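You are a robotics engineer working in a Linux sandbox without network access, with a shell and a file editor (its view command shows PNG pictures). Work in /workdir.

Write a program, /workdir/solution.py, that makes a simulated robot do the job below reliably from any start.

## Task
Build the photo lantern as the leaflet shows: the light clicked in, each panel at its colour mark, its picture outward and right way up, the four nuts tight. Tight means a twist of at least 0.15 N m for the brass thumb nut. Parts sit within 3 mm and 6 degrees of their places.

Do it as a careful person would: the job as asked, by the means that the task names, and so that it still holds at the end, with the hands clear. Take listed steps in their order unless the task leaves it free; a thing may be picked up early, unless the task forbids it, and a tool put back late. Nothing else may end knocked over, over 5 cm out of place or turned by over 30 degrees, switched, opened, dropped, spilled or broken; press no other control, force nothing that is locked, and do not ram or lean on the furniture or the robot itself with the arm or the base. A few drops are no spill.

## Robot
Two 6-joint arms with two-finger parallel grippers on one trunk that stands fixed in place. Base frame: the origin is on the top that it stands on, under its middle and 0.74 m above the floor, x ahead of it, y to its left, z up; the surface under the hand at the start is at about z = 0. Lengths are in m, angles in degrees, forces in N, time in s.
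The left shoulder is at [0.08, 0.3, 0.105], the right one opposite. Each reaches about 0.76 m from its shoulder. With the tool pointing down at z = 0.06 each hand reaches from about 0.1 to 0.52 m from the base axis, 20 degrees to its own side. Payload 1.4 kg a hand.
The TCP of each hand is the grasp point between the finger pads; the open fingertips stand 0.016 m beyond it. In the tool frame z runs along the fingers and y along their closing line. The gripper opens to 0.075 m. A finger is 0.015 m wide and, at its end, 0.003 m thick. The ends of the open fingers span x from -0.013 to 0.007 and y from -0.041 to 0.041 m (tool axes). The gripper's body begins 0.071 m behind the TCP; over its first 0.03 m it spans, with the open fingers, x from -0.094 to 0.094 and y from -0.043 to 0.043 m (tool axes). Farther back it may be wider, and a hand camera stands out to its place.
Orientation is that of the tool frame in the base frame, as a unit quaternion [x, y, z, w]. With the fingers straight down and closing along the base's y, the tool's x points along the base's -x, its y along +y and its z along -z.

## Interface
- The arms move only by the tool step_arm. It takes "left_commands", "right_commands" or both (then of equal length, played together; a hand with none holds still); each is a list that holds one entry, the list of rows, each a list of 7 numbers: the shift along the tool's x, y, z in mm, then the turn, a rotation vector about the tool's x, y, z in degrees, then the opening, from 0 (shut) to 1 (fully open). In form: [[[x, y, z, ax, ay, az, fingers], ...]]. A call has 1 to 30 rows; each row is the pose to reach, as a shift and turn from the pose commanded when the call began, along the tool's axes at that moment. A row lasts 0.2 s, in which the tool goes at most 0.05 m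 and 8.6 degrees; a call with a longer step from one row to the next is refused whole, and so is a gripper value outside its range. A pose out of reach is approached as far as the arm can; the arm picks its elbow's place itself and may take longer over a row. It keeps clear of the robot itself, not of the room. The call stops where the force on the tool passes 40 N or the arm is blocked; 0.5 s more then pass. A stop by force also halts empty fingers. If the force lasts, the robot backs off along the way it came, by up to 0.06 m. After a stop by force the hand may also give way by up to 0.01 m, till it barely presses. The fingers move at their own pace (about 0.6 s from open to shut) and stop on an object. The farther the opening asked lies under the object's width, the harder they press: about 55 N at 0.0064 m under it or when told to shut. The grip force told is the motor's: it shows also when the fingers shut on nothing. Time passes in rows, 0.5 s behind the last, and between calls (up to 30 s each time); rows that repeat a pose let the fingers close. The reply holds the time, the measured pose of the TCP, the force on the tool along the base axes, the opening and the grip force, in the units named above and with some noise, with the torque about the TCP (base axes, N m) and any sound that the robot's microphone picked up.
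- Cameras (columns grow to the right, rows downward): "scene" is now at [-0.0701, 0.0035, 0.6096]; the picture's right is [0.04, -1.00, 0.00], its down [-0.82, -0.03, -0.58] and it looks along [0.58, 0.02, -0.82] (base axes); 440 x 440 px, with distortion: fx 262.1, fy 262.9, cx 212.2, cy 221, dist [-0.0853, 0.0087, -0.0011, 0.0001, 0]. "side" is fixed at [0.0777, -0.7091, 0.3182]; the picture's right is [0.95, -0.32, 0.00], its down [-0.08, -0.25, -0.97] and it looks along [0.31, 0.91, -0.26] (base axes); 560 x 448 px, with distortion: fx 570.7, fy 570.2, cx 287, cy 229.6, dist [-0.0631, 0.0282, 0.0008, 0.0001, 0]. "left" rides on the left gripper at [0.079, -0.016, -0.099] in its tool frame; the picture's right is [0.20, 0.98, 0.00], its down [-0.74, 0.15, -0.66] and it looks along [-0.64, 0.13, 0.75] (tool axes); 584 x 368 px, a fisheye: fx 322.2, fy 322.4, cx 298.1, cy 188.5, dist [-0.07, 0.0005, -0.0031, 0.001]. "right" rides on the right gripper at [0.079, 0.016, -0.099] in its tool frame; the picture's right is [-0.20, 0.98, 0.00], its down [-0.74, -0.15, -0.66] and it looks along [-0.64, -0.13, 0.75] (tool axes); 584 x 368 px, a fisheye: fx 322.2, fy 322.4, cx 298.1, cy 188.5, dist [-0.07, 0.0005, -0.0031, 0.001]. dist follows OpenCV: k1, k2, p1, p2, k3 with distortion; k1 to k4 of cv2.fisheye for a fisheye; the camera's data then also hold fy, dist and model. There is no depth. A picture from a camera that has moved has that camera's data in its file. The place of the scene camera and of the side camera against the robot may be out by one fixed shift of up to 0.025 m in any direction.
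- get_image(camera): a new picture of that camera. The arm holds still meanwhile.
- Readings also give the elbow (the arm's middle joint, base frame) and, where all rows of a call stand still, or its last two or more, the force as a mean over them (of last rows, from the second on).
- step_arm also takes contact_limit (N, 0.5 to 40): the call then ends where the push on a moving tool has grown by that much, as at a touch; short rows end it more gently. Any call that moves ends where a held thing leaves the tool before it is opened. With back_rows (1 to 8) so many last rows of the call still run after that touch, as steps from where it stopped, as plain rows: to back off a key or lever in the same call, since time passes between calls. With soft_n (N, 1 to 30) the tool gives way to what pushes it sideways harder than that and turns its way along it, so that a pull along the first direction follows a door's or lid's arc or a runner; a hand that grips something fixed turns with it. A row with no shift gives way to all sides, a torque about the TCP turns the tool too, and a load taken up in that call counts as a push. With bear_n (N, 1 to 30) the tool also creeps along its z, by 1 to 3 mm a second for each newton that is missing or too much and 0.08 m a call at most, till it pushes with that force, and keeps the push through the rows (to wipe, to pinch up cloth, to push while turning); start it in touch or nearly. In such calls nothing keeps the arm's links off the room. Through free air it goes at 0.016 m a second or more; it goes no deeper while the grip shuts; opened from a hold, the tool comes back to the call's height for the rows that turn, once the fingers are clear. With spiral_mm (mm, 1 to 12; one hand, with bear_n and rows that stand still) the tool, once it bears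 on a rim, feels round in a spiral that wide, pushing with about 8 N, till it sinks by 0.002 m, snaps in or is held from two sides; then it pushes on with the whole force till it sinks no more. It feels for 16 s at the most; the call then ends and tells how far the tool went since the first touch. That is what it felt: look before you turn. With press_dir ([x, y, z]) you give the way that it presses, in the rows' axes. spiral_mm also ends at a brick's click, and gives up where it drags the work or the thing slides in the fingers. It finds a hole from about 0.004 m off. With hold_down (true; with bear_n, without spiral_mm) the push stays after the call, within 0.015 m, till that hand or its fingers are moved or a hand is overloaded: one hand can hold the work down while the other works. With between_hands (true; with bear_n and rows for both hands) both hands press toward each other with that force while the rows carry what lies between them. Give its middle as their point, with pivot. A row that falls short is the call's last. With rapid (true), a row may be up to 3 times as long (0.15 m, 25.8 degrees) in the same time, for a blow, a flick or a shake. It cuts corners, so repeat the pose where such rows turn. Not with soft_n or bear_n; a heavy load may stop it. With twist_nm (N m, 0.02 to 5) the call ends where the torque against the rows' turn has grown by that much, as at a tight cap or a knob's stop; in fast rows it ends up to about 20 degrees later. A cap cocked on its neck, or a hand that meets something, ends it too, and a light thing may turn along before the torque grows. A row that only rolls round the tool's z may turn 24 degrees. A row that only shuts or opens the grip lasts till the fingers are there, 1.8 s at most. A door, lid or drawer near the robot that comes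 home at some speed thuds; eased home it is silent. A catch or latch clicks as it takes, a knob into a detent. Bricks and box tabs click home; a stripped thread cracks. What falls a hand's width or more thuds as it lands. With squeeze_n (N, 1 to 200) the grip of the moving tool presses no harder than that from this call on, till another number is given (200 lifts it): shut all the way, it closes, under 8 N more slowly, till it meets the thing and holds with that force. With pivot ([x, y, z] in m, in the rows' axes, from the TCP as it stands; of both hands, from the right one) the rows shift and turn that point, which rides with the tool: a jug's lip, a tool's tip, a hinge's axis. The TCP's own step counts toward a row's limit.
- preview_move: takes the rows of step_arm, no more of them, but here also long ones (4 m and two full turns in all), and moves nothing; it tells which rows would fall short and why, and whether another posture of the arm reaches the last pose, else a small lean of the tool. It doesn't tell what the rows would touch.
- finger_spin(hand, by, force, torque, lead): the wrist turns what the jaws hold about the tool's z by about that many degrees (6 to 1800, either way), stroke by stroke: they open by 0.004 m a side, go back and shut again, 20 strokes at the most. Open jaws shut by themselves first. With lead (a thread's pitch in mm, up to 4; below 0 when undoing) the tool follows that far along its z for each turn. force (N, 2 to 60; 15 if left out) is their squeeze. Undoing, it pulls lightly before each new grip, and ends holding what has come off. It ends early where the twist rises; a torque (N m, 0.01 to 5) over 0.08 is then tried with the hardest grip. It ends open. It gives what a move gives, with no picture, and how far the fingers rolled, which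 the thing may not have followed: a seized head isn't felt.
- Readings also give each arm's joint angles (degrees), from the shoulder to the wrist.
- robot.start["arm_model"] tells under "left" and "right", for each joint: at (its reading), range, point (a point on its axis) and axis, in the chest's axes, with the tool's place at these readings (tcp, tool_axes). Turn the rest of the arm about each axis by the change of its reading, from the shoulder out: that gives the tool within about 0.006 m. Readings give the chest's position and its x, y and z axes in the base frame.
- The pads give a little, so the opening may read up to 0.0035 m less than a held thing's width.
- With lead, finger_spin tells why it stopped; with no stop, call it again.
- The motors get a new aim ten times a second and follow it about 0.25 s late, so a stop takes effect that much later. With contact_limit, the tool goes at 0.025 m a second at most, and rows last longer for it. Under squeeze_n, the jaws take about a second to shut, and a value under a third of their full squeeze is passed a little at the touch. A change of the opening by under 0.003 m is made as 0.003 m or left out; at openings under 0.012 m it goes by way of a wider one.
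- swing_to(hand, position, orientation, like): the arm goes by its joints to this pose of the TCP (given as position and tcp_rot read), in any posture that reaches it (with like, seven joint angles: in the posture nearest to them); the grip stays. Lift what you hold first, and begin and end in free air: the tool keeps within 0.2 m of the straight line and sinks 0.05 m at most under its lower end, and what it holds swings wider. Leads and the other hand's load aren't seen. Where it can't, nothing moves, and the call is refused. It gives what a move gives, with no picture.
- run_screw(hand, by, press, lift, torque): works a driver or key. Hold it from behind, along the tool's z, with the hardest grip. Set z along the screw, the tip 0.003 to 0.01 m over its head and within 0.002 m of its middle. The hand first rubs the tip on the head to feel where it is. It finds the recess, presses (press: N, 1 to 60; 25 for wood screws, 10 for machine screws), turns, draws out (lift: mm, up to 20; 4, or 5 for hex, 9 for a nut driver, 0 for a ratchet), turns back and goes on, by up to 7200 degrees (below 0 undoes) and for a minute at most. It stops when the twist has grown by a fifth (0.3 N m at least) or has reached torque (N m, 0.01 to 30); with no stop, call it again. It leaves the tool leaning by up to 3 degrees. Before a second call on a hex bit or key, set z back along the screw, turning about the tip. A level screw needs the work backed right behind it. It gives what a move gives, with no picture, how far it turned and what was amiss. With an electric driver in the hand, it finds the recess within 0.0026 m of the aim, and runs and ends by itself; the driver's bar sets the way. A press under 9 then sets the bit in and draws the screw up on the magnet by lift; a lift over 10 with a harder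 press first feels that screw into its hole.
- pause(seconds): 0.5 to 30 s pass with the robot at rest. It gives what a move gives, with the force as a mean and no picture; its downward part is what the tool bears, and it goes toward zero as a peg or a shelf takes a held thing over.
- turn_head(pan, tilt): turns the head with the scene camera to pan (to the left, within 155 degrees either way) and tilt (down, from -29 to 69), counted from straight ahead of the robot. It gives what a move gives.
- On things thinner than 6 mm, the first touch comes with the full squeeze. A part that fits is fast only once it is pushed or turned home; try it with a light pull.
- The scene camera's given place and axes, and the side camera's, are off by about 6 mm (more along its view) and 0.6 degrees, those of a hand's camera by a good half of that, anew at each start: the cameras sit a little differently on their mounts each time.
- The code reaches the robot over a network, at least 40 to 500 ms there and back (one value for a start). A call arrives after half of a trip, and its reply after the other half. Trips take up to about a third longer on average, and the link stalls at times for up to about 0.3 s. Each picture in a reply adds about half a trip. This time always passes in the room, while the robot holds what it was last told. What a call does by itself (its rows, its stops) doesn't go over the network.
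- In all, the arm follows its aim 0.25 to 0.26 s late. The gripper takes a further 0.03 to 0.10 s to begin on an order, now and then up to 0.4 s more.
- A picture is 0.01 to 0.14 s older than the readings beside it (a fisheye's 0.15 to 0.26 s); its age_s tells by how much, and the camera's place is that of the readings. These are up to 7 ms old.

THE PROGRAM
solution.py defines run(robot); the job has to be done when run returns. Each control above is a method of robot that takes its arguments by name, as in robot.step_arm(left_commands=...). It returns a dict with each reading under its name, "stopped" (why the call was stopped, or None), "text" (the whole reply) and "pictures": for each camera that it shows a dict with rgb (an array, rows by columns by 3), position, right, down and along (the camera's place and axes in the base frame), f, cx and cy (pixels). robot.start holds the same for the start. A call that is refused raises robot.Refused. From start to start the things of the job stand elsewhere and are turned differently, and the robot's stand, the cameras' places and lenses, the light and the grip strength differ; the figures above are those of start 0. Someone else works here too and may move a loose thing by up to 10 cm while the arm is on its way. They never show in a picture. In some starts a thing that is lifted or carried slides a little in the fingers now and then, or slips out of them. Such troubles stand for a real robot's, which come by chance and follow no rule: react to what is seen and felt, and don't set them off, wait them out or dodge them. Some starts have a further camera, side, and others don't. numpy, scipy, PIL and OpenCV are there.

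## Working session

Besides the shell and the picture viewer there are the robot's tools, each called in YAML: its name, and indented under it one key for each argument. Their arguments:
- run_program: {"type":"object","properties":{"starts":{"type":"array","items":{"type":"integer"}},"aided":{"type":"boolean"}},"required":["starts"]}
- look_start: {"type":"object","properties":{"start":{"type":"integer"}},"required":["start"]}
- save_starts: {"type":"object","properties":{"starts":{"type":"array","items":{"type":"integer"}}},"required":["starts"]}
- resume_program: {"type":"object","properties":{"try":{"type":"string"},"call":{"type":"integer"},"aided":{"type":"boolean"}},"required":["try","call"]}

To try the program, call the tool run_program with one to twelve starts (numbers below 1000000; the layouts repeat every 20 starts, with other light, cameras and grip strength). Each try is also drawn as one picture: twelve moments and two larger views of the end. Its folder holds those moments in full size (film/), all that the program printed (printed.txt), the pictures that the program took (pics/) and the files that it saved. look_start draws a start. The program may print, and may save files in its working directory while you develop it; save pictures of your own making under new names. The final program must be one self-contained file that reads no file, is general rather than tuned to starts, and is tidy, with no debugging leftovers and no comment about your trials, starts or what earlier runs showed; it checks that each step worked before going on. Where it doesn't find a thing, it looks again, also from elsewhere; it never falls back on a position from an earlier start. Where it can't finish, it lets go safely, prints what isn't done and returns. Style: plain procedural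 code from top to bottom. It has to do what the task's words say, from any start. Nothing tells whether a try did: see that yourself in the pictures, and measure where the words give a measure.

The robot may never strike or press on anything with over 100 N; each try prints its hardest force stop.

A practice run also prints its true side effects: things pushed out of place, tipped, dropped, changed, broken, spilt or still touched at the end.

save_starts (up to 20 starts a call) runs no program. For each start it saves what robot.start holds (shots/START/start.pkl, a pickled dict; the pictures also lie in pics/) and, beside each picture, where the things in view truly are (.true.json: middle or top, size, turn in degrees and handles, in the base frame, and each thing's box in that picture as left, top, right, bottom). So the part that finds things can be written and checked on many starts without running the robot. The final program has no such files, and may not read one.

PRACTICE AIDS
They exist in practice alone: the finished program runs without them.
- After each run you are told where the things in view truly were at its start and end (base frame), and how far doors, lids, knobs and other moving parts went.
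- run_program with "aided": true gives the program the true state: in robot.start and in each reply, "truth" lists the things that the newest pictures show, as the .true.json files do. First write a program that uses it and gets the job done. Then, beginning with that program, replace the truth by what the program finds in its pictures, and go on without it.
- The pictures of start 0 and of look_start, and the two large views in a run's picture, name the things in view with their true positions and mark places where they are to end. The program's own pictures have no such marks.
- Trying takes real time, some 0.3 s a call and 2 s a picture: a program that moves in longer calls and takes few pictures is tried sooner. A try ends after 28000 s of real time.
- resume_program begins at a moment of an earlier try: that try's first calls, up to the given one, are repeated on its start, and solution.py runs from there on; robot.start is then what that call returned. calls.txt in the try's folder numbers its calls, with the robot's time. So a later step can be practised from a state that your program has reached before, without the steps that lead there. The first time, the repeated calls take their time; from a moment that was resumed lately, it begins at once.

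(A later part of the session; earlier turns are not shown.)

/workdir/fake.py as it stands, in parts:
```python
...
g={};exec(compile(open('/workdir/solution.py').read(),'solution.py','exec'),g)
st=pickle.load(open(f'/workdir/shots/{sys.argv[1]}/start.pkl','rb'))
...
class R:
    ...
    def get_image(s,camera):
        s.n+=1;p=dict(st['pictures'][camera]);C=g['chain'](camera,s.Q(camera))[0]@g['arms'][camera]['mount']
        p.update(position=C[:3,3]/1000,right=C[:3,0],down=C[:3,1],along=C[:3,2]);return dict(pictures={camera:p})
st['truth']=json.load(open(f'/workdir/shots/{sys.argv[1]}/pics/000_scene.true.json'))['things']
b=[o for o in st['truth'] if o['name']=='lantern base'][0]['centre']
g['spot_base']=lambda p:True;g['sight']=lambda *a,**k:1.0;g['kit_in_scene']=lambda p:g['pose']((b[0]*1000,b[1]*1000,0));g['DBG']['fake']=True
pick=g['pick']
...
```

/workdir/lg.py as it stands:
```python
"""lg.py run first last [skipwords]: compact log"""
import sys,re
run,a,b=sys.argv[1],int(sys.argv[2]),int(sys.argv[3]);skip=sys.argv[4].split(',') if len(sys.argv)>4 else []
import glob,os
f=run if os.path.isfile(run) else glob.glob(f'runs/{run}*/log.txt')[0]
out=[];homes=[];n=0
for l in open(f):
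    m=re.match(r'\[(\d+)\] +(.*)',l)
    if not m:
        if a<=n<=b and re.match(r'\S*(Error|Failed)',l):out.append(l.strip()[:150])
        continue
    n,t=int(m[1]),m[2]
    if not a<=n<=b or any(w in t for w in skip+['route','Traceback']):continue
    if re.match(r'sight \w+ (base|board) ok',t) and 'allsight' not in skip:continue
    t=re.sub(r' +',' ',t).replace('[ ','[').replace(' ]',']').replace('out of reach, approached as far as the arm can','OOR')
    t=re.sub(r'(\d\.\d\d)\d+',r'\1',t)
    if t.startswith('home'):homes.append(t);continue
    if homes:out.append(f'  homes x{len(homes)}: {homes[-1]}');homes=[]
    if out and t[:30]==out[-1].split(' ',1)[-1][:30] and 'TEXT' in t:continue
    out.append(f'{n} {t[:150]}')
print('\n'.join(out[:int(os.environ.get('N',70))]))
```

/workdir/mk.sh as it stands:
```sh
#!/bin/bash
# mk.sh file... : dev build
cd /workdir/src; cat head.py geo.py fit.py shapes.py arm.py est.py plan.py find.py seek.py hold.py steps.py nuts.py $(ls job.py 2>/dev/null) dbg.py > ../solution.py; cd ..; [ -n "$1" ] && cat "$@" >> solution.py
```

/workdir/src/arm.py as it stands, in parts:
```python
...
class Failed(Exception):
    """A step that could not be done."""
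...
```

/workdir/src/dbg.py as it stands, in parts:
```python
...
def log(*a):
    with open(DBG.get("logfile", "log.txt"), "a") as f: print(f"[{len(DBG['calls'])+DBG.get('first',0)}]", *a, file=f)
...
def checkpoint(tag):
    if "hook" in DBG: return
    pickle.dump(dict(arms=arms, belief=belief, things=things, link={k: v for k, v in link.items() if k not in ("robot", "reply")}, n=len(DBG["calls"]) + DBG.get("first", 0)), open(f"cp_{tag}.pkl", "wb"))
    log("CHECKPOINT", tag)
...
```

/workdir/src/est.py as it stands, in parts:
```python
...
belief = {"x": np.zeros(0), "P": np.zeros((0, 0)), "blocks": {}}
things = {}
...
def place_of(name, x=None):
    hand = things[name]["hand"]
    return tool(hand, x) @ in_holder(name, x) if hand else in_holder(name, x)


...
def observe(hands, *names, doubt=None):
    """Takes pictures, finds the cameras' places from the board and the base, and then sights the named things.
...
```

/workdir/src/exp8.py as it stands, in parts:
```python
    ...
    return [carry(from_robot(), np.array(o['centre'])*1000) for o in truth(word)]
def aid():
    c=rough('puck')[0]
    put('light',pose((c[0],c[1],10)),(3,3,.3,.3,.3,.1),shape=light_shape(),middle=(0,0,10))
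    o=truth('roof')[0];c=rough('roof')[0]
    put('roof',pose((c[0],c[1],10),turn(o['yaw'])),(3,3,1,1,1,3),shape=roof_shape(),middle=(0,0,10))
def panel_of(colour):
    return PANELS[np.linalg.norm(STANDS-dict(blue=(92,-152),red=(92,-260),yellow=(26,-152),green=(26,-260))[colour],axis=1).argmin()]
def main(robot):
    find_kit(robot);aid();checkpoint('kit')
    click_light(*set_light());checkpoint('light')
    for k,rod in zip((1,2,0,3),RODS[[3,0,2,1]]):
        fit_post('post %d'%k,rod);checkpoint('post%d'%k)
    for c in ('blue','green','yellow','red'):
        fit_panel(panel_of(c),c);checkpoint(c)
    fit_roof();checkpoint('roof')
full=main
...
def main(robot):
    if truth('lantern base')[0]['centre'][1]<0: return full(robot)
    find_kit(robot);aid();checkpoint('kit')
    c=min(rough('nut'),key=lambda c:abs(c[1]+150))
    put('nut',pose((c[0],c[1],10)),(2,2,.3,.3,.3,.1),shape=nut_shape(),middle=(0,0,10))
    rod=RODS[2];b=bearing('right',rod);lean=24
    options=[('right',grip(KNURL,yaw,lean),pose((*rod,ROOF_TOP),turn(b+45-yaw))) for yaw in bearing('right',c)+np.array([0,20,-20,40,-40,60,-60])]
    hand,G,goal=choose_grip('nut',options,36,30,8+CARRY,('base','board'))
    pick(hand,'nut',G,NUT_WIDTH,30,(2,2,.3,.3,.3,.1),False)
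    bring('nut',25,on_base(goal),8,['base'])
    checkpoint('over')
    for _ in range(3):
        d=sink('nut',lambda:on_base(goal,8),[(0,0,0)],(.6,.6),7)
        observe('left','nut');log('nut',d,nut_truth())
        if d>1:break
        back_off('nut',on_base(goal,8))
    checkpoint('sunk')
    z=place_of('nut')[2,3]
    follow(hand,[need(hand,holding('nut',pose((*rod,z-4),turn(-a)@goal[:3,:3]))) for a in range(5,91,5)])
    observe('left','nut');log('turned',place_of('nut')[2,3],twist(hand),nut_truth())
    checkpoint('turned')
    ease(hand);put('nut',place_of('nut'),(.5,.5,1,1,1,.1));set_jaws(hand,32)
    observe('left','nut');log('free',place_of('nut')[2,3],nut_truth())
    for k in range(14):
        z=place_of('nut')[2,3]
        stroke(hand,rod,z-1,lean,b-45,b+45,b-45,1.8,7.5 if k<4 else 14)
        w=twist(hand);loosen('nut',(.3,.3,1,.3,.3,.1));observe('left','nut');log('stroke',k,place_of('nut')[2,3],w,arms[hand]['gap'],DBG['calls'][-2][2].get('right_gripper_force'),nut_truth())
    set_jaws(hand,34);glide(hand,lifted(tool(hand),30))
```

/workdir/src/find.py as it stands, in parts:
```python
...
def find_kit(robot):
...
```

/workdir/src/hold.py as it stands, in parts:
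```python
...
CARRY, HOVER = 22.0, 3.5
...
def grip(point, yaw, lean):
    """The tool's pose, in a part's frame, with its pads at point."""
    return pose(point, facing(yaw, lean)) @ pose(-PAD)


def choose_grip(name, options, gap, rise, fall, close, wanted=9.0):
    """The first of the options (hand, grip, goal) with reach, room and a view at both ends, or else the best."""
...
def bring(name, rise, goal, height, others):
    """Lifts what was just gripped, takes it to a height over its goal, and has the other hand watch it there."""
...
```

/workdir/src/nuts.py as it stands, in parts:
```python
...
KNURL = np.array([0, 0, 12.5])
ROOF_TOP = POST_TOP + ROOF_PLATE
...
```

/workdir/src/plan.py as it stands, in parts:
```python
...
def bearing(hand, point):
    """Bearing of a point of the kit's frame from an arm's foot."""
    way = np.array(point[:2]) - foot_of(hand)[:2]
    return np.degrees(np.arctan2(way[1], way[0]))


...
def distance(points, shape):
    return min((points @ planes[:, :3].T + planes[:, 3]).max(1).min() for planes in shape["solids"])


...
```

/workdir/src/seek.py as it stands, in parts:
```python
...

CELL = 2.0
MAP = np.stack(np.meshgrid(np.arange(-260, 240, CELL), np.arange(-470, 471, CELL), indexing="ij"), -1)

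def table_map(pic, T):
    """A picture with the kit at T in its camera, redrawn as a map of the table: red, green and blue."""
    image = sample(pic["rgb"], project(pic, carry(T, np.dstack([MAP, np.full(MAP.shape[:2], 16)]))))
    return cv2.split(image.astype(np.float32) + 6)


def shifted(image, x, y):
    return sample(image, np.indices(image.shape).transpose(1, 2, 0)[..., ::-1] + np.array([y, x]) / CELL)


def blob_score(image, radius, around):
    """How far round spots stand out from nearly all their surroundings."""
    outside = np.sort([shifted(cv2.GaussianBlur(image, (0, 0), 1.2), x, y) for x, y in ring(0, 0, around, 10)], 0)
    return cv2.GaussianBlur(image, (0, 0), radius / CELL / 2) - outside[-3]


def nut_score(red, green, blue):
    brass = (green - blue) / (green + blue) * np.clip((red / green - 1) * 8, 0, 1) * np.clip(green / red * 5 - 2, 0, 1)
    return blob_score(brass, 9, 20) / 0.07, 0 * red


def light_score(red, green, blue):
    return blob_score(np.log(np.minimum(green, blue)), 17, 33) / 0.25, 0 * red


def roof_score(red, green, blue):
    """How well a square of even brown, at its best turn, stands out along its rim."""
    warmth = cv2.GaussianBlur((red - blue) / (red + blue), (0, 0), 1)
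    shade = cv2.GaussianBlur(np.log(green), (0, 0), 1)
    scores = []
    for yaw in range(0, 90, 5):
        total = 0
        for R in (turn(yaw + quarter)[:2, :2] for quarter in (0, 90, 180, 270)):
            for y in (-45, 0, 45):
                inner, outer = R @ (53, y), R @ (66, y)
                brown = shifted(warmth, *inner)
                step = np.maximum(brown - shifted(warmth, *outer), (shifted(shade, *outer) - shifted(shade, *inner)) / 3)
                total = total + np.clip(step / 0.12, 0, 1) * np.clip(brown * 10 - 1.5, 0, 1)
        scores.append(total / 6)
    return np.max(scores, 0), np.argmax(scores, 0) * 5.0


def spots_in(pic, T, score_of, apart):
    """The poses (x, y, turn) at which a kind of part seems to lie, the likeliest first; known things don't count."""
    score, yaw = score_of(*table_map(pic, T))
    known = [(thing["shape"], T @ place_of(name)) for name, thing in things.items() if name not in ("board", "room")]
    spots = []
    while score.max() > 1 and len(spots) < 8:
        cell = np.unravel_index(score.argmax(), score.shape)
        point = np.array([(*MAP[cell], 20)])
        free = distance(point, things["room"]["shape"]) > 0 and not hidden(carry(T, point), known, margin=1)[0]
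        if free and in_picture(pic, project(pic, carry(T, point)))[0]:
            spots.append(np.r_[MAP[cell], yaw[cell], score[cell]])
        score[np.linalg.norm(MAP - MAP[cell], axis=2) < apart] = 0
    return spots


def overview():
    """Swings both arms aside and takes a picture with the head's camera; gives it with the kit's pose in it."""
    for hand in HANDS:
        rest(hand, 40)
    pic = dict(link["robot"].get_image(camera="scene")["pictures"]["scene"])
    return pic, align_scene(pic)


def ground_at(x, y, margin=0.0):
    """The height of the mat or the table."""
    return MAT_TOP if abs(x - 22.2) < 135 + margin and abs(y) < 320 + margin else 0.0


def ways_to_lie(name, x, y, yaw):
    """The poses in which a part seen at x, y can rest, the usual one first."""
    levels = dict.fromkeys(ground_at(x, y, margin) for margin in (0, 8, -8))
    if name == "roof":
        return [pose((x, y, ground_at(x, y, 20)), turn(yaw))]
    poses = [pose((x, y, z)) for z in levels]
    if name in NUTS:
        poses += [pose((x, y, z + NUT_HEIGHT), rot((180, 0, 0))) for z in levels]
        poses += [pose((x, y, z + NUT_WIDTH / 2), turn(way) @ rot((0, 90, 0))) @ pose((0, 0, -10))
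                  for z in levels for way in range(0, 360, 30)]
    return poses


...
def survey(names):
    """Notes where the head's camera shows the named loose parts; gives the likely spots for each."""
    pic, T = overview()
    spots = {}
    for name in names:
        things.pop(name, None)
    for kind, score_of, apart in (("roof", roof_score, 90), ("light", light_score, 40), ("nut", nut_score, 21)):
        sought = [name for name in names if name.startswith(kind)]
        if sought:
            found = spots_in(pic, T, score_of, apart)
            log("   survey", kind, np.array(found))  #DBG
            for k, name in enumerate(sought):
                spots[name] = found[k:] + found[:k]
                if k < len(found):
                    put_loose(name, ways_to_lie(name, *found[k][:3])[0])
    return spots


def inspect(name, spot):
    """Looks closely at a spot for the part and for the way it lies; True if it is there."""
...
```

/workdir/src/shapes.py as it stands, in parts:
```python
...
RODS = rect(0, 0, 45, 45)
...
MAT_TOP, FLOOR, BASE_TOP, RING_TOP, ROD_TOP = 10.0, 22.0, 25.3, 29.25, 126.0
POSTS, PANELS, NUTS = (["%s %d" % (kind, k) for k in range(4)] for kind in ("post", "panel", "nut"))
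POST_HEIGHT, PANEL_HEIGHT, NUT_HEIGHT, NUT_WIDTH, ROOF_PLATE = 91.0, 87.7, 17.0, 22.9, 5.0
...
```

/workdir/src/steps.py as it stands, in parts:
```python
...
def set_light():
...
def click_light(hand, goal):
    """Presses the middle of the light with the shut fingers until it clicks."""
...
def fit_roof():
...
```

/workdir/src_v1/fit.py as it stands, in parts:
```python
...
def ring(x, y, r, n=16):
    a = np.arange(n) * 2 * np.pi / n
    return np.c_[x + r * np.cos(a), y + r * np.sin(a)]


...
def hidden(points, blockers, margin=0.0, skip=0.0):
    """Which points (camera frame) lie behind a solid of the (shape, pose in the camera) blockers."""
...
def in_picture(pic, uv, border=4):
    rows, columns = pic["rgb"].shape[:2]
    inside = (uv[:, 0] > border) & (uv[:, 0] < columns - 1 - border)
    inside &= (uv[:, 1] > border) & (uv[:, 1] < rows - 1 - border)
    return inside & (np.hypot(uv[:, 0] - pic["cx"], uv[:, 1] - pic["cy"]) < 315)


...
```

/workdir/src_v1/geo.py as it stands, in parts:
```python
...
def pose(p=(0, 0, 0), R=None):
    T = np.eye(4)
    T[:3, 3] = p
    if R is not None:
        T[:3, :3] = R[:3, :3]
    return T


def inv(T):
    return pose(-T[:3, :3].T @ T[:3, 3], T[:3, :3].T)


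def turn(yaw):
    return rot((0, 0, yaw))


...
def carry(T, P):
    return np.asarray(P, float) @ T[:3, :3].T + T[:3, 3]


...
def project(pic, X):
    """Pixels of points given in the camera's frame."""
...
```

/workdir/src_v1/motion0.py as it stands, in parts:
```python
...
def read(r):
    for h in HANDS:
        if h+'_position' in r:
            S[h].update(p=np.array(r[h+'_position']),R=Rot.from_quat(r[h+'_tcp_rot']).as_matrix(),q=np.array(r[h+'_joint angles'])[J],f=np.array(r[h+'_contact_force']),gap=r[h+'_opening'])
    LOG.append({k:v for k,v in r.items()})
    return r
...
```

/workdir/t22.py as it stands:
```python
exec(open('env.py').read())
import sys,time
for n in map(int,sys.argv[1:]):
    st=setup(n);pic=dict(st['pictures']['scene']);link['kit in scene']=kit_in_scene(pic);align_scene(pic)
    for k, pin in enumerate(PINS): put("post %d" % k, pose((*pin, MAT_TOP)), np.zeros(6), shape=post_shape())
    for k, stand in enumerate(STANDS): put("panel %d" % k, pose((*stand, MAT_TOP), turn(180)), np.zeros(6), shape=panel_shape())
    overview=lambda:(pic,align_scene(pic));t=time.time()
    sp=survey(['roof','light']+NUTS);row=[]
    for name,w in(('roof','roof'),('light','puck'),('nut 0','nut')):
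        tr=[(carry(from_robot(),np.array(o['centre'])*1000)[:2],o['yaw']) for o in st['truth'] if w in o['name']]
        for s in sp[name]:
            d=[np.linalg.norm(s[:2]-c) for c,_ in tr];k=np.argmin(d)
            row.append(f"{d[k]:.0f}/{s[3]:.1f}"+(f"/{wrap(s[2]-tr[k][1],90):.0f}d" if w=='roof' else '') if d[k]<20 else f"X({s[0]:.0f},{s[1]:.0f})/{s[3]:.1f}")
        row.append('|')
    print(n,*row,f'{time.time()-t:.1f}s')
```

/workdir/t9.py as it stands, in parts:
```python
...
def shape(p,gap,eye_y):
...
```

```bash
cd /workdir; export OMP_NUM_THREADS=1; python3 - <<'E'
s=open('src/seek.py').read()
i=s.index('def nut_score(');j=s.index('def overview(')
s=s[:i]+'''def nut_score(red, green, blue):
    brass = (green - blue) / (green + blue) * np.clip((red / green - 1) * 8, 0, 1) * np.clip(green / red * 5 - 2, 0, 1)
    return blob_score(brass, 9, 20) / 0.16, 0 * red


def light_score(red, green, blue):
    white = np.log(np.minimum(green, blue))
    return blob_score(np.maximum(white, np.median(white[90:200, 80:390])), 17, 33) / 0.3, 0 * red


def roof_score(red, green, blue):
    """How well a brown square, at its best turn, stands out along its rim."""
    brown = cv2.GaussianBlur(np.minimum((red - green) / (red + green), (green - blue) / (green + blue)), (0, 0), 1)
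    scores = []
    for yaw in range(0, 90, 5):
        rim = [(R @ (54, y), R @ (66, y)) for R in (turn(yaw + k * 90)[:2, :2] for k in range(4)) for y in (-45, 0, 45)]
        scores.append(sum(np.clip((shifted(brown, *a) - shifted(brown, *b)) / 0.05, -0.5, 1) for a, b in rim) / 7)
    return np.max(scores, 0), np.argmax(scores, 0) * 5.0


def ground_at(x, y, margin=0.0):
    """The height of the mat or the table."""
    return MAT_TOP if abs(x - 22.2) < 135 + margin and abs(y) < 320 + margin else 0.0


def spots_in(pic, T, score_of, height, apart):
    """The places (x, y, turn) at which a kind of part seems to lie, the likeliest first; known things don't count."""
    score, yaw = score_of(*table_map(pic, T))
    known = [(thing["shape"], T @ place_of(name)) for name, thing in things.items() if name != "room"]
    eye = inv(T)[:3, 3]
    spots = []
    while score.max() > 1 and len(spots) < 8:
        cell = np.unravel_index(score.argmax(), score.shape)
        way = (*MAP[cell], MAP_HEIGHT) - eye
        point = (eye + way * (ground_at(*MAP[cell], height) + height - eye[2]) / way[2])[None]
        free = distance(point, things["room"]["shape"]) > 0 and not hidden(carry(T, point), known, margin=1)[0]
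        if free and in_picture(pic, project(pic, carry(T, point)))[0]:
            spots.append(np.r_[point[0, :2], yaw[cell], score[cell]])
        score[np.linalg.norm(MAP - MAP[cell], axis=2) < apart] = 0
    return spots


'''+s[j:]
i=s.index('def ground_at(',s.index('def overview('));j=s.index('def ways_to_lie(')
s=s[:i]+s[j:]
s=s.replace('CELL = 2.0\n','CELL, MAP_HEIGHT = 2.0, 16.0\n').replace('np.full(MAP.shape[:2], 16)','np.full(MAP.shape[:2], MAP_HEIGHT)')
s=s.replace('''for kind, score_of, apart in (("roof", roof_score, 90), ("light", light_score, 40), ("nut", nut_score, 21)):''','''for kind, *looks in (("roof", roof_score, 6, 90), ("light", light_score, 19, 40), ("nut", nut_score, 13, 21)):''').replace('spots_in(pic, T, score_of, apart)\n','spots_in(pic, T, *looks)\n')
open('src/seek.py','w').write(s)
E
./mk.sh;python3 t22.py $(seq 0 19)
```

```text
0 9/1.7/1d | 9/2.0 | 1/2.8 2/2.5 4/2.3 7/2.1 | 0.4s
1 3/1.7/1d | 4/1.8 | 1/2.8 1/2.8 1/2.7 1/1.8 | 0.3s
2 7/1.3/5d X(102,-214)/1.3 | 4/2.2 | 1/2.7 1/2.6 1/2.5 0/1.9 | 0.3s
3 4/1.6/-1d X(98,-214)/1.4 | 2/2.4 | 1/2.7 2/2.7 1/1.9 1/1.8 | 0.4s
4 10/1.7/0d X(-176,-252)/1.1 X(-12,-222)/1.0 X(-26,-350)/1.0 | 2/2.1 | 2/2.7 1/2.6 2/1.9 5/1.8 | 0.4s
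5 X(-49,-358)/1.0 | 3/2.3 | 1/2.7 1/2.6 7/1.8 2/1.8 X(-83,300)/1.6 | 0.3s
6 4/1.7/0d | 2/2.0 | 1/2.6 2/2.6 4/1.8 1/1.7 | 0.3s
7 5/1.6/1d | 3/1.9 | 1/2.5 3/2.2 3/2.1 7/1.9 | 0.4s
8 10/1.5/3d X(104,-216)/1.4 | | 1/2.8 7/2.2 8/2.2 1/1.9 X(16,-238)/1.0 | 0.4s
9 9/1.6/1d | 2/2.1 | 0/2.6 1/2.5 2/2.0 1/1.8 | 0.4s
10 8/1.7/-3d | 1/2.3 | 1/2.7 2/2.6 3/2.5 1/1.9 | 0.3s
11 5/1.7/2d X(-160,-240)/1.1 | 3/2.3 | 2/2.6 2/2.5 2/2.5 1/1.8 X(17,-239)/1.0 | 0.4s
12 2/1.5/6d X(100,-212)/1.4 X(14,-166)/1.0 | 3/2.2 | 2/2.6 2/2.6 2/2.6 2/1.8 | 0.3s
13 7/1.7/0d | 1/2.2 | 1/2.6 1/2.5 1/2.5 1/1.7 | 0.4s
14 4/1.7/2d X(-18,-230)/1.0 | 5/2.2 | 2/2.7 1/2.7 1/2.6 1/1.9 | 0.4s
15 8/1.7/-1d | 5/2.0 | 1/2.4 1/2.3 7/1.9 2/1.7 | 0.4s
16 5/1.7/-5d X(-174,-222)/1.1 | 4/2.0 | 2/2.6 6/1.9 2/1.8 2/1.8 | 0.4s
17 5/1.7/3d | 4/2.3 | 2/2.6 4/2.3 0/1.7 2/1.6 | 0.4s
18 6/1.7/-5d | 3/2.0 | 2/2.6 2/2.5 0/1.8 1/1.7 | 0.4s
19 8/1.7/-1d | 3/2.1 | 1/2.5 2/2.4 3/2.1 1/1.7 | 0.4s
```

```bash
cd /workdir; export OMP_NUM_THREADS=1; python3 - <<'E'
s=open('src/seek.py').read()
s=s.replace('''        point = (eye + way * (ground_at(*MAP[cell], height) + height - eye[2]) / way[2])[None]
        free = distance(point, things["room"]["shape"]) > 0 and not hidden(carry(T, point), known, margin=1)[0]
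        if free and in_picture(pic, project(pic, carry(T, point)))[0]:
            spots.append(np.r_[point[0, :2], yaw[cell], score[cell]])
''','''        point = eye + way * (ground_at(*MAP[cell], height) + height - eye[2]) / way[2]
        around = carry(T, np.c_[ring(*point[:2], height / 2, 8), np.full(8, point[2])])
        shown = in_picture(pic, project(pic, around)) & ~hidden(around, known, margin=1)
        if shown.sum() > 3 and distance(point[None], things["room"]["shape"]) > 0:
            spots.append(np.r_[point[:2], yaw[cell], score[cell]])
''').replace('''        scores.append(sum(np.clip((shifted(brown, *a) - shifted(brown, *b)) / 0.05, -0.5, 1) for a, b in rim) / 7)
''','''        total = sum(np.clip((shifted(brown, *a) - shifted(brown, *b)) / 0.05, -0.5, 1) for a, b in rim)
        scores.append(cv2.GaussianBlur(total / 7, (0, 0), 1.5))
''')
open('src/seek.py','w').write(s)
s=open('src/exp8.py').read()
i=s.index('def aid(');j=s.index('def panel_of')
s=s[:i]+'''def get(name,also=()):
    spots=survey([name,*also])
    for s in spots[name]:
        if inspect(name,s):return
    raise Failed('no '+name)
def retry(name,f,also=()):
    for k in range(3):
        get(name,also)
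        try:return f()
        except Failed as e:
            log('FAILED',e)
            if things[name]['hand']:raise
'''+s[j:]
s=s.replace("find_kit(robot);aid();checkpoint('kit')\n    click_light(*set_light())","find_kit(robot);checkpoint('kit')\n    click_light(*retry('light',set_light,['roof']+NUTS))").replace("fit_roof();","retry('roof',fit_roof);")
i=s.index("    find_kit(robot);aid()");j=s.index("    bring('nut'")
s=s[:i]+'''    find_kit(robot);checkpoint('kit')
    rod=RODS[2];b=bearing('right',rod);lean=24
    def take():
        sp=survey(['roof','light']+NUTS)['nut 0']
        s=min(sp[:4],key=lambda s:abs(s[0]+90)+abs(s[1]+170))
        k=min(NUTS,key=lambda n:np.linalg.norm(place_of(n)[:2,3]-s[:2]));things.pop(k)
        assert inspect('nut 0' if k=='nut 0' else k,s)
        things['nut']=things.pop(k);belief['blocks']['nut']=belief['blocks'].pop(k);c=place_of('nut')[:3,3]
        options=[('right',grip(KNURL,yaw,lean),pose((*rod,ROOF_TOP),turn(b+45-yaw))) for yaw in bearing('right',c)+np.array([0,20,-20,40,-40,60,-60,90,-90])]
        hand,G,goal=choose_grip('nut',options,36,30,8+CARRY,('base','board'))
        pick(hand,'nut',G,NUT_WIDTH,30,(2,2,.3,.3,.3,.1),False)
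        return hand,G,goal
    for k in range(3):
        try:hand,G,goal=take();break
        except (Failed,AssertionError) as e:log('FAILED',e);things.pop('nut',None)
'''+s[j:]
s=s.replace("observe('left','nut')","observe(['left'],'nut')")
open('src/exp8.py','w').write(s)
s=open('fake.py').read()
s=s.replace("        s.n+=1;p=dict(st['pictures'][camera]);","        s.n+=1;p=dict(st['pictures'][camera])\n        if camera=='scene':return dict(pictures={camera:p})\n        ").replace("g['sight']=lambda *a,**k:1.0;","g['sight']=lambda *a,**k:1.0;g['match']=lambda *a:(1.0,None);")
open('fake.py','w').write(s)
E
./mk.sh;python3 t22.py 0 4 8 9 16; ./mk.sh src/exp8.py; python3 fake.py 0 9500 | grep -v '^ \['| cut -c1-130 | head -18;  python3 fake.py 4 6500 | grep 'time\|Error\|Failed\|FAILED\|CHECKPOINT r' | cut -c1-100
```

```text
0 4/1.7/1d | 9/2.0 | 1/2.8 2/2.5 4/2.3 7/2.1 | 0.4s
4 2/1.7/0d | 2/2.1 | 2/2.7 1/2.6 2/1.9 5/1.8 | 0.4s
8 8/1.4/3d | 5/1.8 | 1/2.8 7/2.2 8/2.2 1/1.9 X(16,-238)/1.0 | 0.4s
9 7/1.5/1d | 2/2.1 X(139,185)/1.2 | 0/2.6 1/2.5 2/2.0 1/1.8 | 0.4s
16 2/1.7/0d | 4/2.0 | 2/2.6 6/1.9 2/1.8 2/1.8 | 0.4s
time 144 calls 81
[0]    scene 0.8418803418803419 [14.2   0.88 12.69  0.19  0.21  0.35]
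[22] CHECKPOINT kit
[25]    scene 0.8418803418803419 [ 0.04  0.   -0.03  0.01  0.01  0.  ]
[25]    survey roof [[-62.   178.    45.     1.69]]
[25]    survey light [[127.44  36.64   0.     1.97]]
[25]    survey nut [[ -46.56 -215.64    0.      2.8 ]
[25]    watch right ['nut 2'] [-385.17   15.74   42.    150.  ]
[27]    inspect nut 2 [1. 1. 1. 1. 1. 1. 1. 1. 1. 1. 1. 1. 1. 1.]
[27] grip nut 1.0 right fingers [ 0.28  0.29 -0.91] [-3.4  -3.49 18.54]
[36]    watch left ['nut', 'base'] [-68.   -84.11  66.   205.  ]
[39] CHECKPOINT over
[46] nut 6.958665398581502 [([0.333, 0.03, 0.068], -90.0)]
[46] CHECKPOINT sunk
[48] turned 114.86807131717826 [ 0.01  0.02  0.01 -0.01  0.   -0.  ] [([0.333, 0.03, 0.068], -90.0)]
[48] CHECKPOINT turned
[51] free 114.86807131717826 [([0.333, 0.03, 0.068], -90.0)]
[53] stroke 0 114.86807131717826 [ 0.01  0.02  0.   -0.01  0.   -0.  ] 21.099999999999998 None [([0.333, 0.03, 0.068], -90.0)]
time 487 calls 321
[292] CHECKPOINT red
[321] CHECKPOINT roof
```

run_program:
  starts: [4,0]
  aided: true

```text
start 4: the program ran to its end; ended at 553 s after 274 calls; force stops 0; side effects: none; picture: runs/014_start4/film.png
truly, at the start (base frame, m): lantern post middle [0.457, 0.13, 0.056], turned -90.0 degrees; red lantern panel middle [0.425, -0.28, 0.054], turned -90.0 degrees; lantern post middle [0.395, 0.13, 0.056], turned -90.0 degrees; yellow lantern panel middle [0.359, -0.172, 0.054], turned -90.0 degrees; lantern post middle [0.457, 0.2, 0.056], turned -90.0 degrees; green lantern panel middle [0.359, -0.28, 0.054], turned -90.0 degrees; lantern post middle [0.395, 0.2, 0.056], turned -90.0 degrees; blue lantern panel middle [0.425, -0.172, 0.054], turned -90.0 degrees; lantern roof middle [0.293, 0.128,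 0.028], turned -95.0 degrees; lantern puck light middle [0.452, -0.092, 0.023], turned -6.0 degrees; brass thumb nut middle [0.223, -0.118, 0.019], turned -180.0 degrees; brass thumb nut middle [0.267, -0.196, 0.019], turned -90.0 degrees; brass thumb nut middle [0.191, -0.218, 0.009], turned 80.0 degrees; brass thumb nut middle [0.278, -0.287, 0.019], turned -70.0 degrees; lantern kit board middle [0.355, -0.02, 0.013], turned -90.0 degrees; lantern base middle [0.333, -0.02, 0.068], turned -90.0 degrees
truly, at the end (base frame, m): lantern post middle [0.288, 0.025, 0.068], turned -178.0 degrees; red lantern panel middle [0.425, -0.28, 0.054], turned -90.0 degrees; lantern post middle [0.378, 0.026, 0.068], turned -90.0 degrees; yellow lantern panel middle [0.359, -0.172, 0.054], turned -90.0 degrees; lantern post middle [0.288, -0.065, 0.068], turned 180.0 degrees; green lantern panel middle [0.378, -0.019, 0.069], turned 90.0 degrees; lantern post middle [0.378, -0.065, 0.068], turned -180.0 degrees; blue lantern panel middle [0.333, 0.026, 0.069], turned 180.0 degrees; lantern roof middle [0.293, 0.128, 0.028], turned -95.0 degrees; lantern puck light middle [0.333, -0.02, 0.038], turned 18.0 degrees; brass thumb nut middle [0.223, -0.118, 0.019], turned -180.0 degrees; brass thumb nut middle [0.267, -0.196, 0.019], turned -90.0 degrees; brass thumb nut middle [0.191, -0.218, 0.009], turned 80.0 degrees; brass thumb nut middle [0.278, -0.287, 0.019], turned -70.0 degrees; lantern base middle [0.333, -0.02, 0.068], turned -90.0 degrees; lantern kit board middle [0.355, -0.02, 0.013], turned -90.0 degrees
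py", line 1978, in main
    if truth('lantern base')[0]['centre'][1]<0: return full(robot)
                                                       ~~~~^^^^^^^
  File "solution.py", line 1972, in main
    fit_panel(panel_of(c),c);checkpoint(c)
    ~~~~~~~~~^^^^^^^^^^^^^^^
  File "solution.py", line 1849, in fit_panel
    check_place(name, goal, (0.7, 0.7, 1.5, 0.4, 0.5, 0.7))
    ~~~~~~~~~~~^^^^^^^^^^^^^^^^^^^^^^^^^^^^^^^^^^^^^^^^^^^^
  File "solution.py", line 1719, in check_place
    raise Failed("the %s doesn't sit in its place" % name)
<run_path>.Failed: the panel 2 doesn't sit in its place

start 0: the program ran to its end; ended at 116 s after 66 calls; force stops 0; side effects: lp nut1 is still touched; picture: runs/014_start0/film.png
truly, at the start (base frame, m): lantern post middle [0.457, 0.18, 0.056], turned -90.0 degrees; red lantern panel middle [0.425, -0.23, 0.054], turned -90.0 degrees; lantern post middle [0.395, 0.18, 0.056], turned -90.0 degrees; yellow lantern panel middle [0.359, -0.122, 0.054], turned -90.0 degrees; lantern post middle [0.457, 0.25, 0.056], turned -90.0 degrees; green lantern panel middle [0.359, -0.23, 0.054], turned -90.0 degrees; lantern post middle [0.395, 0.25, 0.056], turned -90.0 degrees; blue lantern panel middle [0.425, -0.122, 0.054], turned -90.0 degrees; lantern roof middle [0.274, 0.211, 0.028], turned -46.0 degrees; lantern puck light middle [0.469, 0.067, 0.023], turned -5.0 degrees; brass thumb nut middle [0.205, -0.065, 0.011], turned 93.0 degrees; brass thumb nut middle [0.226, -0.124, 0.019], turned -26.0 degrees; brass thumb nut middle [0.286, -0.185, 0.019], turned 178.0 degrees; brass thumb nut middle [0.267, -0.254, 0.019], turned -90.0 degrees; lantern base middle [0.333, 0.03, 0.068], turned -90.0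 degrees; lantern kit board middle [0.355, 0.03, 0.013], turned -90.0 degrees
truly, at the end (base frame, m): lantern post middle [0.457, 0.18, 0.056], turned -90.0 degrees; red lantern panel middle [0.425, -0.23, 0.054], turned -90.0 degrees; lantern post middle [0.395, 0.18, 0.056], turned -90.0 degrees; yellow lantern panel middle [0.359, -0.122, 0.054], turned -90.0 degrees; lantern post middle [0.457, 0.25, 0.056], turned -90.0 degrees; green lantern panel middle [0.359, -0.23, 0.054], turned -90.0 degrees; lantern post middle [0.395, 0.25, 0.056], turned -90.0 degrees; blue lantern panel middle [0.425, -0.122, 0.054], turned -90.0 degrees; lantern roof middle [0.274, 0.211, 0.028], turned -46.0 degrees; lantern puck light middle [0.469, 0.067, 0.023], turned -5.0 degrees; brass thumb nut middle [0.205, -0.065, 0.011], turned 93.0 degrees; brass thumb nut middle [0.288, -0.015, 0.131], turned -98.0 degrees; brass thumb nut middle [0.286, -0.185, 0.019], turned 178.0 degrees; brass thumb nut middle [0.267, -0.254, 0.019], turned -90.0 degrees; lantern base middle [0.333, 0.03, 0.068], turned -90.0 degrees; lantern kit board middle [0.355, 0.03, 0.013], turned -90.0 degrees
,b-45,1.8,7.5 if k<4 else 14)
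    ~~~~~~^^^^^^^^^^^^^^^^^^^^^^^^^^^^^^^^^^^^^^^^^^^^^^^^^^^^^^^^^
  File "solution.py", line 1910, in stroke
    play(hand, lead_along(hand, here + back + back[-1:] * 3 + forth), jaws, rapid=True)
    ~~~~^^^^^^^^^^^^^^^^^^^^^^^^^^^^^^^^^^^^^^^^^^^^^^^^^^^^^^^^^^^^^^^^^^^^^^^^^^^^^^^
  File "solution.py", line 707, in play
    raise Failed("the %s arm was stopped: %s" % (hand, reply["stopped"] or "out of reach"))
<run_path>.Failed: the right arm was stopped: stopped in row 19 (right hand): the held thing left the tool; the commanded pose is now the measured one
```

```bash
cd /workdir; N=200 python3 lg.py 014_start4 25 300 sight,retake,watch,CHECKP,survey,scene,lower | cut -c1-125; python3 lg.py 014_start4 270 300 | cut -c1-125
```

```text
29 inspect light [0.76]
29 grip light 0.82 left fingers [0.04 -0.5 -0.87] [-0.49 5.49 20.99]
36 arrived [0.55 -2.15 1.52 -0.13 -0.18 -0.35]
40 arrived [-0.36 -0.14 -2.26 0.18 0.15 0.11]
41 held at [-1.04 0.17 10.26] gap 41.9 [0.01 -0.07 0.]
  homes x5: home 4 [0.05 -0.11] z 3.8
59 sank [0.04 0.17 -1.95] [-0.8 1.1 1.4]
62 light [0.2 0.01 2.49 0.25 0.09 -0.13]
64 on light [0.32 -1.66 3.47 -0.49 -0.44 -0.06]
65 press 12 [-1.18 1.74 0.66 0.54 -0.06 0.05] [-0.8 0.2 12.4]
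66 TEXT ['heard: snap']
66 press 19 [-2.52 2.7 -2.06 1.28 0.23 -0.04] [1. -0.7 17.7]
72 PLACED light 0.60 [0.19 -0.01 1.28 0.24 -0.84 0.05]
72 grip post 1 1.0 left fingers [0.56 0. -0.83] [-5.85 0. 59.1]
79 arrived [0.14 1.12 0.01 0.06 0.02 0.09]
80 held at [-2.62 0.84 7.18] gap 19.5 [-0.03 0. -0.03]
  homes x4: home 3 [-0.53 -0.58] z 2.1
92 sank [0.58 0.13 -8.06] [-0.7 0.2 -1.1]
100 PLACED post 1 0.82 [0.41 -0.05 -0.35 -0.09 0.01 0.81]
100 grip post 2 1.0 left fingers [0.47 0. -0.88] [-5.29 0. 69.68]
107 arrived [0.99 0.66 0.26 -0.01 -0. -0.28]
108 held at [-2.74 0.48 7.35] gap 19.5 [0.06 -0. 0.31]
  homes x3: home 2 [-0.3 -0.17] z 3.9
119 sank [-0.38 0.28 -7.36] [-1.6 1.4 -0.9]
127 PLACED post 2 0.78 [-0.19 -0.51 0.16 0.03 -0.03 0.52]
127 grip post 0 1.0 left fingers [0.47 0. -0.88] [-5.29 0. 69.68]
134 arrived [0.63 1.05 1.38 -0.14 -0.26 0.73]
138 arrived [-0.13 -0.03 0.81 -0.03 -0.13 -0.26]
139 held at [-2.57 -0.02 6.2] gap 19.5 [0.03 -0. 0.32]
  homes x4: home 3 [-0. 0.26] z 3.4
151 sank [0.38 0.74 -6.71] [0.5 -0.5 -0.2]
159 PLACED post 0 0.73 [0.31 -0.26 -0.08 -0.01 0.02 -0.84]
159 grip post 3 1.0 left fingers [0.37 0. -0.93] [-4.66 0. 70.2]
166 arrived [-1.96 -0.12 -0.12 0.04 0.23 0.12]
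170 arrived [-0.38 1.64 0.51 0.19 0.15 0.43]
171 held at [-2.23 1.54 6.54] gap 19.5 [-0.08 0. -0.48]
  homes x6: home 5 [0.39 0.37] z 4.7
185 sank [-0.45 0.33 -10.64] [-0.5 1.1 -1.8]
193 PLACED post 3 0.87 [0.49 0.04 0.42 -0.04 -0.06 -0.1]
193 grip panel 0 1.0 right fingers [0. 0.59 -0.81] [-0. 6.03 76.59]
202 arrived [-0.16 2.53 3.31 0.22 -0.43 0.09]
207 arrived [1.59 -1.04 -0.01 0.15 -0.22 -0.27]
208 held at [-0.84 -0.16 6.78] gap 2.1 [-0. 0.05 0.17]
  homes x3: home 2 [0.22 -0.12 0.15 -0.12] z 4.5
220 sank [-0.9 -1.21 -6.43] [-0.4 0.6 -1.2]
221 pushed [-1.33 1.51 1.1 0.13 -0.08 0.21] [0.8 -1.2 0.8]
222 second 0 9.47 [-1.11 -0.11 -9.55 -0.18 -0.12 -0.09] [-0.7 -0.8 -0.4]
232 PLACED panel 0 0.92 [0.12 0.15 -0.49 0.06 0.01 -0.1]
232 grip panel 2 0.42 right fingers [-0. -0.59 -0.81] [-0. -6.03 66.59]
241 arrived [-0.25 -0.4 0.68 0.13 -0.15 0.1]
242 held at [-2.51 0.96 6.8] gap 2.1 [0. -0.23 -0.34]
  homes x7: home 6 [0.33 0.32 0.36 0.32] z 4.1
260 sank [-1.16 -0.95 -5.33] [-0.3 -0.1 0.]
261 pushed [0.77 -0.64 0.81 0.16 -0.17 -0.03] [0.6 1.4 1.4]
262 second 0 9.02 [-0.22 -0.49 -9.13 0.16 0.08 0.08] [-2.1 -0.7 -1.2]
274 PLACED panel 2 None [0.01 -0.07 -0. 0. 0. 0.04]
<run_path>.Failed: the panel 2 doesn't sit in its place
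273 retake 1.17
274 sight r base BAD 0.61 11 z2=1.0 [-0.1 -0.3 -0.2 -0. -0.1 -0.1]
274 PLACED panel 2 None [0.01 -0.07 -0. 0. 0. 0.04]
<run_path>.Failed: the panel 2 doesn't sit in its place
```

```bash
cd /workdir; N=200 python3 lg.py 014_start0 25 300 retake,watch,CHECKP,survey,scene,lower | cut -c1-155 | sed 's/array//g; s/np.float64//g'
```

```text
31 sight r nut 2 ok 0.91 52 z2=0.5 [-1.5 1.3 -0.3 -0.1 -0.1 -0.]
31 sight r nut 2 BAD 0.38 23 z2=2.4 [-3.2 3.9 0.5 0.1 0. 0.]
31 sight r nut 2 BAD 0.42 22 z2=4.2 [2.2 -2.4 -4.1 13.1 -0.2 -0.]
31 sight r nut 2 BAD 0.34 19 z2=2.9 [2.2 2.6 -1.5 -8.7 3. -0.1]
31 sight r nut 2 BAD 0.37 23 z2=1.3 [0.5 1.3 -1.7 -7.5 2.7 -0.1]
31 sight r nut 2 BAD 0.41 26 z2=0.6 [0.2 0.8 0.2 -7.2 -0. -0.]
31 sight r nut 2 BAD 0.37 22 z2=4.7 [-0.1 7.7 -4.1 -6.7 -0. -0.]
31 sight r nut 2 BAD 0.28 17 z2=0.5 [-0.1 2.5 -0.1 -4.4 0. -0.]
31 sight r nut 2 BAD 0.30 17 z2=4.0 [0.1 6.1 5.2 -2.1 0.1 -0.]
31 sight r nut 2 BAD 0.38 19 z2=0.4 [0.1 0.5 1. -5.5 0. -0.]
31 sight r nut 2 BAD 0.46 22 z2=1.0 [0.3 -1.7 -1.7 -7.9 -0. 0.]
31 sight r nut 2 BAD 0.37 17 z2=1.6 [0.9 -1.6 -3.6 4.2 0.1 0.]
31 sight r nut 2 BAD 0.45 23 z2=3.9 [-0.2 -2.6 -2.2 13.2 4.7 0.5]
31 sight r nut 2 BAD 0.31 16 z2=2.9 [2.2 -3.4 3.3 -5.6 1. -0.]
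31 inspect nut 2 [0.91 0. 0. 0. 0. 0. 0. 0. 0. 0. 0. 0. 0. 0.]
31 sight r nut 2 ok 0.91 52 z2=0.5 [-1.5 1.3 -0.3 -0.1 -0.1 -0.]
31 grip nut 1.0 right fingers [0.28 0.3 -0.91] [-3.3 -3.59 18.54]
34 sight r nut ok 0.95 52 z2=0.2 [-0.4 -0.4 0.6 0. -0.1 0.]
39 sight r nut ok 0.84 48 z2=0.8 [0.3 0.9 -0.2 0. 0.1 -0.]
39 sight r nut ok 0.86 49 z2=0.1 [0.3 1. -0.2 0.1 0.1 -0.]
39 arrived [-0.64 -0.34 -0.26 -0.08 0.04 -0.03]
40 held at [-2.81 0.36 7.14] gap 20.9 [-0.14 -0.15 0.]
46 sight rl nut ok 0.71 67 z2=2.6 [-1.4 -1. -0.4 -0.3 0.6 -0.3]
46 sight rl nut ok 0.69 66 z2=2.1 [-1.4 -1. -0.3 -0.3 0.6 -0.3]
  homes x1: home 0 [-0.89 1.19] z 5.1
52 sight rl nut ok 0.72 68 z2=1.9 [-1. -0.9 0.7 0.3 -0.3 -0.]
52 sight rl nut ok 0.72 68 z2=1.4 [-0.8 -0.7 0.6 0.5 -0.4 -0.]
  homes x3: home 3 [0.27 0.36] z 3.9
55 sank [-0.07 -1.1 -4.53] [-1. -1.1 -0.2]
57 sight l nut ok 0.82 27 z2=4.6 [-1.6 -2. 0.7 -0. -0. 0.1]
57 nut 4.52 [(([-43.2, -45.3, 131.2]), 26.0, 0), ([0.33, 0.03, 0.06], -90.0)]
60 sight l nut ok 0.77 27 z2=2.0 [1.3 -1.6 0.5 -0.1 0.1 0.]
60 turned 121.68 [1.36 2.31 0.19 -0.55 0.38 -0.12] [(([-43.3, -45.4, 131.2]), -62.0, 0), ([0.33, 0.03, 0.06], -90.0)]
64 sight l nut ok 0.76 28 z2=0.2 [0.5 -0.2 0. -0.3 0. 0.]
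64 free 121.89 [(([-43.3, -45.4, 131.2]), -62.0, 0), ([0.33, 0.03, 0.06], -90.0)]
65 TEXT ['stopped in row 19 (right hand): the held thing left the tool; the commanded pose is now the measured one']
66 took up aim [0.09 0.08 -0.11 0.1 0.05 0.08]
<run_path>.Failed: the right arm was stopped: stopped in row 19 (right hand): the held thing left the tool; the commanded pose is now the measured one
```

```bash
cd /workdir; python3 - <<'E'
import pickle,numpy as np
np.set_printoptions(precision=2,suppress=True,linewidth=200)
st,calls=pickle.load(open('runs/014_start0/log.pkl','rb'))
for n in range(38,len(calls)):
    k,kw,r=calls[n]
    if k!='get_image':print(n+1,k,'L' if 'left_commands' in kw else '',r['time'],r['right_opening'],r['right_gripper_force'],r['right_contact_force'],r['right_ft_torque'],np.array(r['right_position'])*1000)
print(np.array(calls[-2][1]['right_commands'][0])[:,[5,6]].T)
print(calls[-1][2]['text'][:200])
E
ls runs/014_start0 runs/014_start0/film; tail -3 runs/014_start0/calls.txt | cut -c1-200; RAW=1 python3 sv.py runs/014_start0 nut 52 64 330 4
```

```text
40 step_arm  70.5 0.0209 55.5 [-1.3, -0.3, 0.3] [0.03, 0.0, 0.02] [ 217.7 -123.5   30.4]
41 step_arm  72.2 0.0209 55.2 [0.7, 0.7, -1.4] [0.01, 0.02, 0.01] [ 218.3 -123.9   55. ]
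42 step_arm  76.0 0.0209 55.5 [-1.0, -1.4, -1.6] [0.02, 0.0, -0.01] [287.  -16.8 168.6]
43 step_arm L 83.4 0.0209 55.0 [-0.4, -0.6, -0.6] [0.02, -0.01, 0.01] [287.  -16.6 168.7]
47 step_arm  87.7 0.0209 55.4 [0.0, -0.3, 0.0] [0.06, -0.03, 0.01] [286.8 -17.6 154.4]
48 step_arm  90.3 0.0209 55.6 [-0.2, 0.4, -0.3] [0.02, 0.02, 0.01] [288.2 -18.5 154.6]
53 step_arm  95.0 0.0209 55.1 [-0.8, -1.0, -1.4] [-0.01, 0.0, 0.01] [286.8 -17.4 151.8]
54 step_arm  97.5 0.0209 55.2 [0.1, -0.2, 0.2] [0.02, -0.02, 0.0] [288.3 -17.2 153.4]
55 step_arm  99.5 0.0206 54.9 [-1.0, -1.1, -0.2] [0.12, -0.12, -0.06] [288.7 -18.1 145.2]
58 step_arm  105.1 0.0206 55.2 [-1.7, -3.7, -0.3] [0.03, 0.04, 0.06] [279.  -14.1 142.3]
61 step_arm  107.4 0.0206 55.1 [-1.4, -1.4, -1.5] [0.05, 0.0, 0.01] [279.4 -14.4 142.5]
62 step_arm  109.0 0.0316 0.0 [1.0, 0.1, 0.2] [0.01, 0.0, 0.01] [279.7 -13.1 142.8]
65 step_arm  114.7 0.022 5.2 [-1.0, -2.7, -0.9] [-0.07, -0.02, 0.04] [284.3 -14.7 145.1]
66 swing_to  115.6 0.022 5.9 [0.5, -1.0, 0.4] [-0.04, -0.01, -0.01] [284.6 -15.1 145.1]
[[  0.     0.   -11.05 -22.97 -34.81 -46.58 -58.25 -69.81 -81.29 -81.29 -81.29 -81.29 -75.38 -69.14 -62.88 -56.6  -50.31 -43.99 -37.64 -31.34 -25.   -18.61 -12.21  -5.78   0.66]
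 [  0.43   0.43   0.43   0.43   0.43   0.43   0.43   0.43   0.43   0.43   0.28   0.28   0.28   0.28   0.28   0.28   0.28   0.28   0.28   0.28   0.28   0.28   0.28   0.28   0.28]]
time: 115.6
left_position: [0.2739, 0.0594, 0.17]
left_tcp_rot: [0.56, 0.604, -0.351, 0.446]
left_contact_force: [-0.1, 0.1, 0.0]
left_ft_torque: [-0.02, 0.0, -0.01]
left_opening: 0.0751
left_gripper_
runs/014_start0:
calls.txt
cp_kit.pkl
cp_over.pkl
cp_sunk.pkl
cp_turned.pkl
film
film.png
log.pkl
log.txt
pics
printed.txt
solution.py

runs/014_start0/film:
00_0s.png
01_11s.png
02_18s.png
03_32s.png
04_48s.png
05_50s.png
06_63s.png
07_68s.png
08_83s.png
09_98s.png
10_105s.png
11_116s.png
64 109.6 s get_image
65 114.7 s step_arm
66 115.6 s swing_to
10
```

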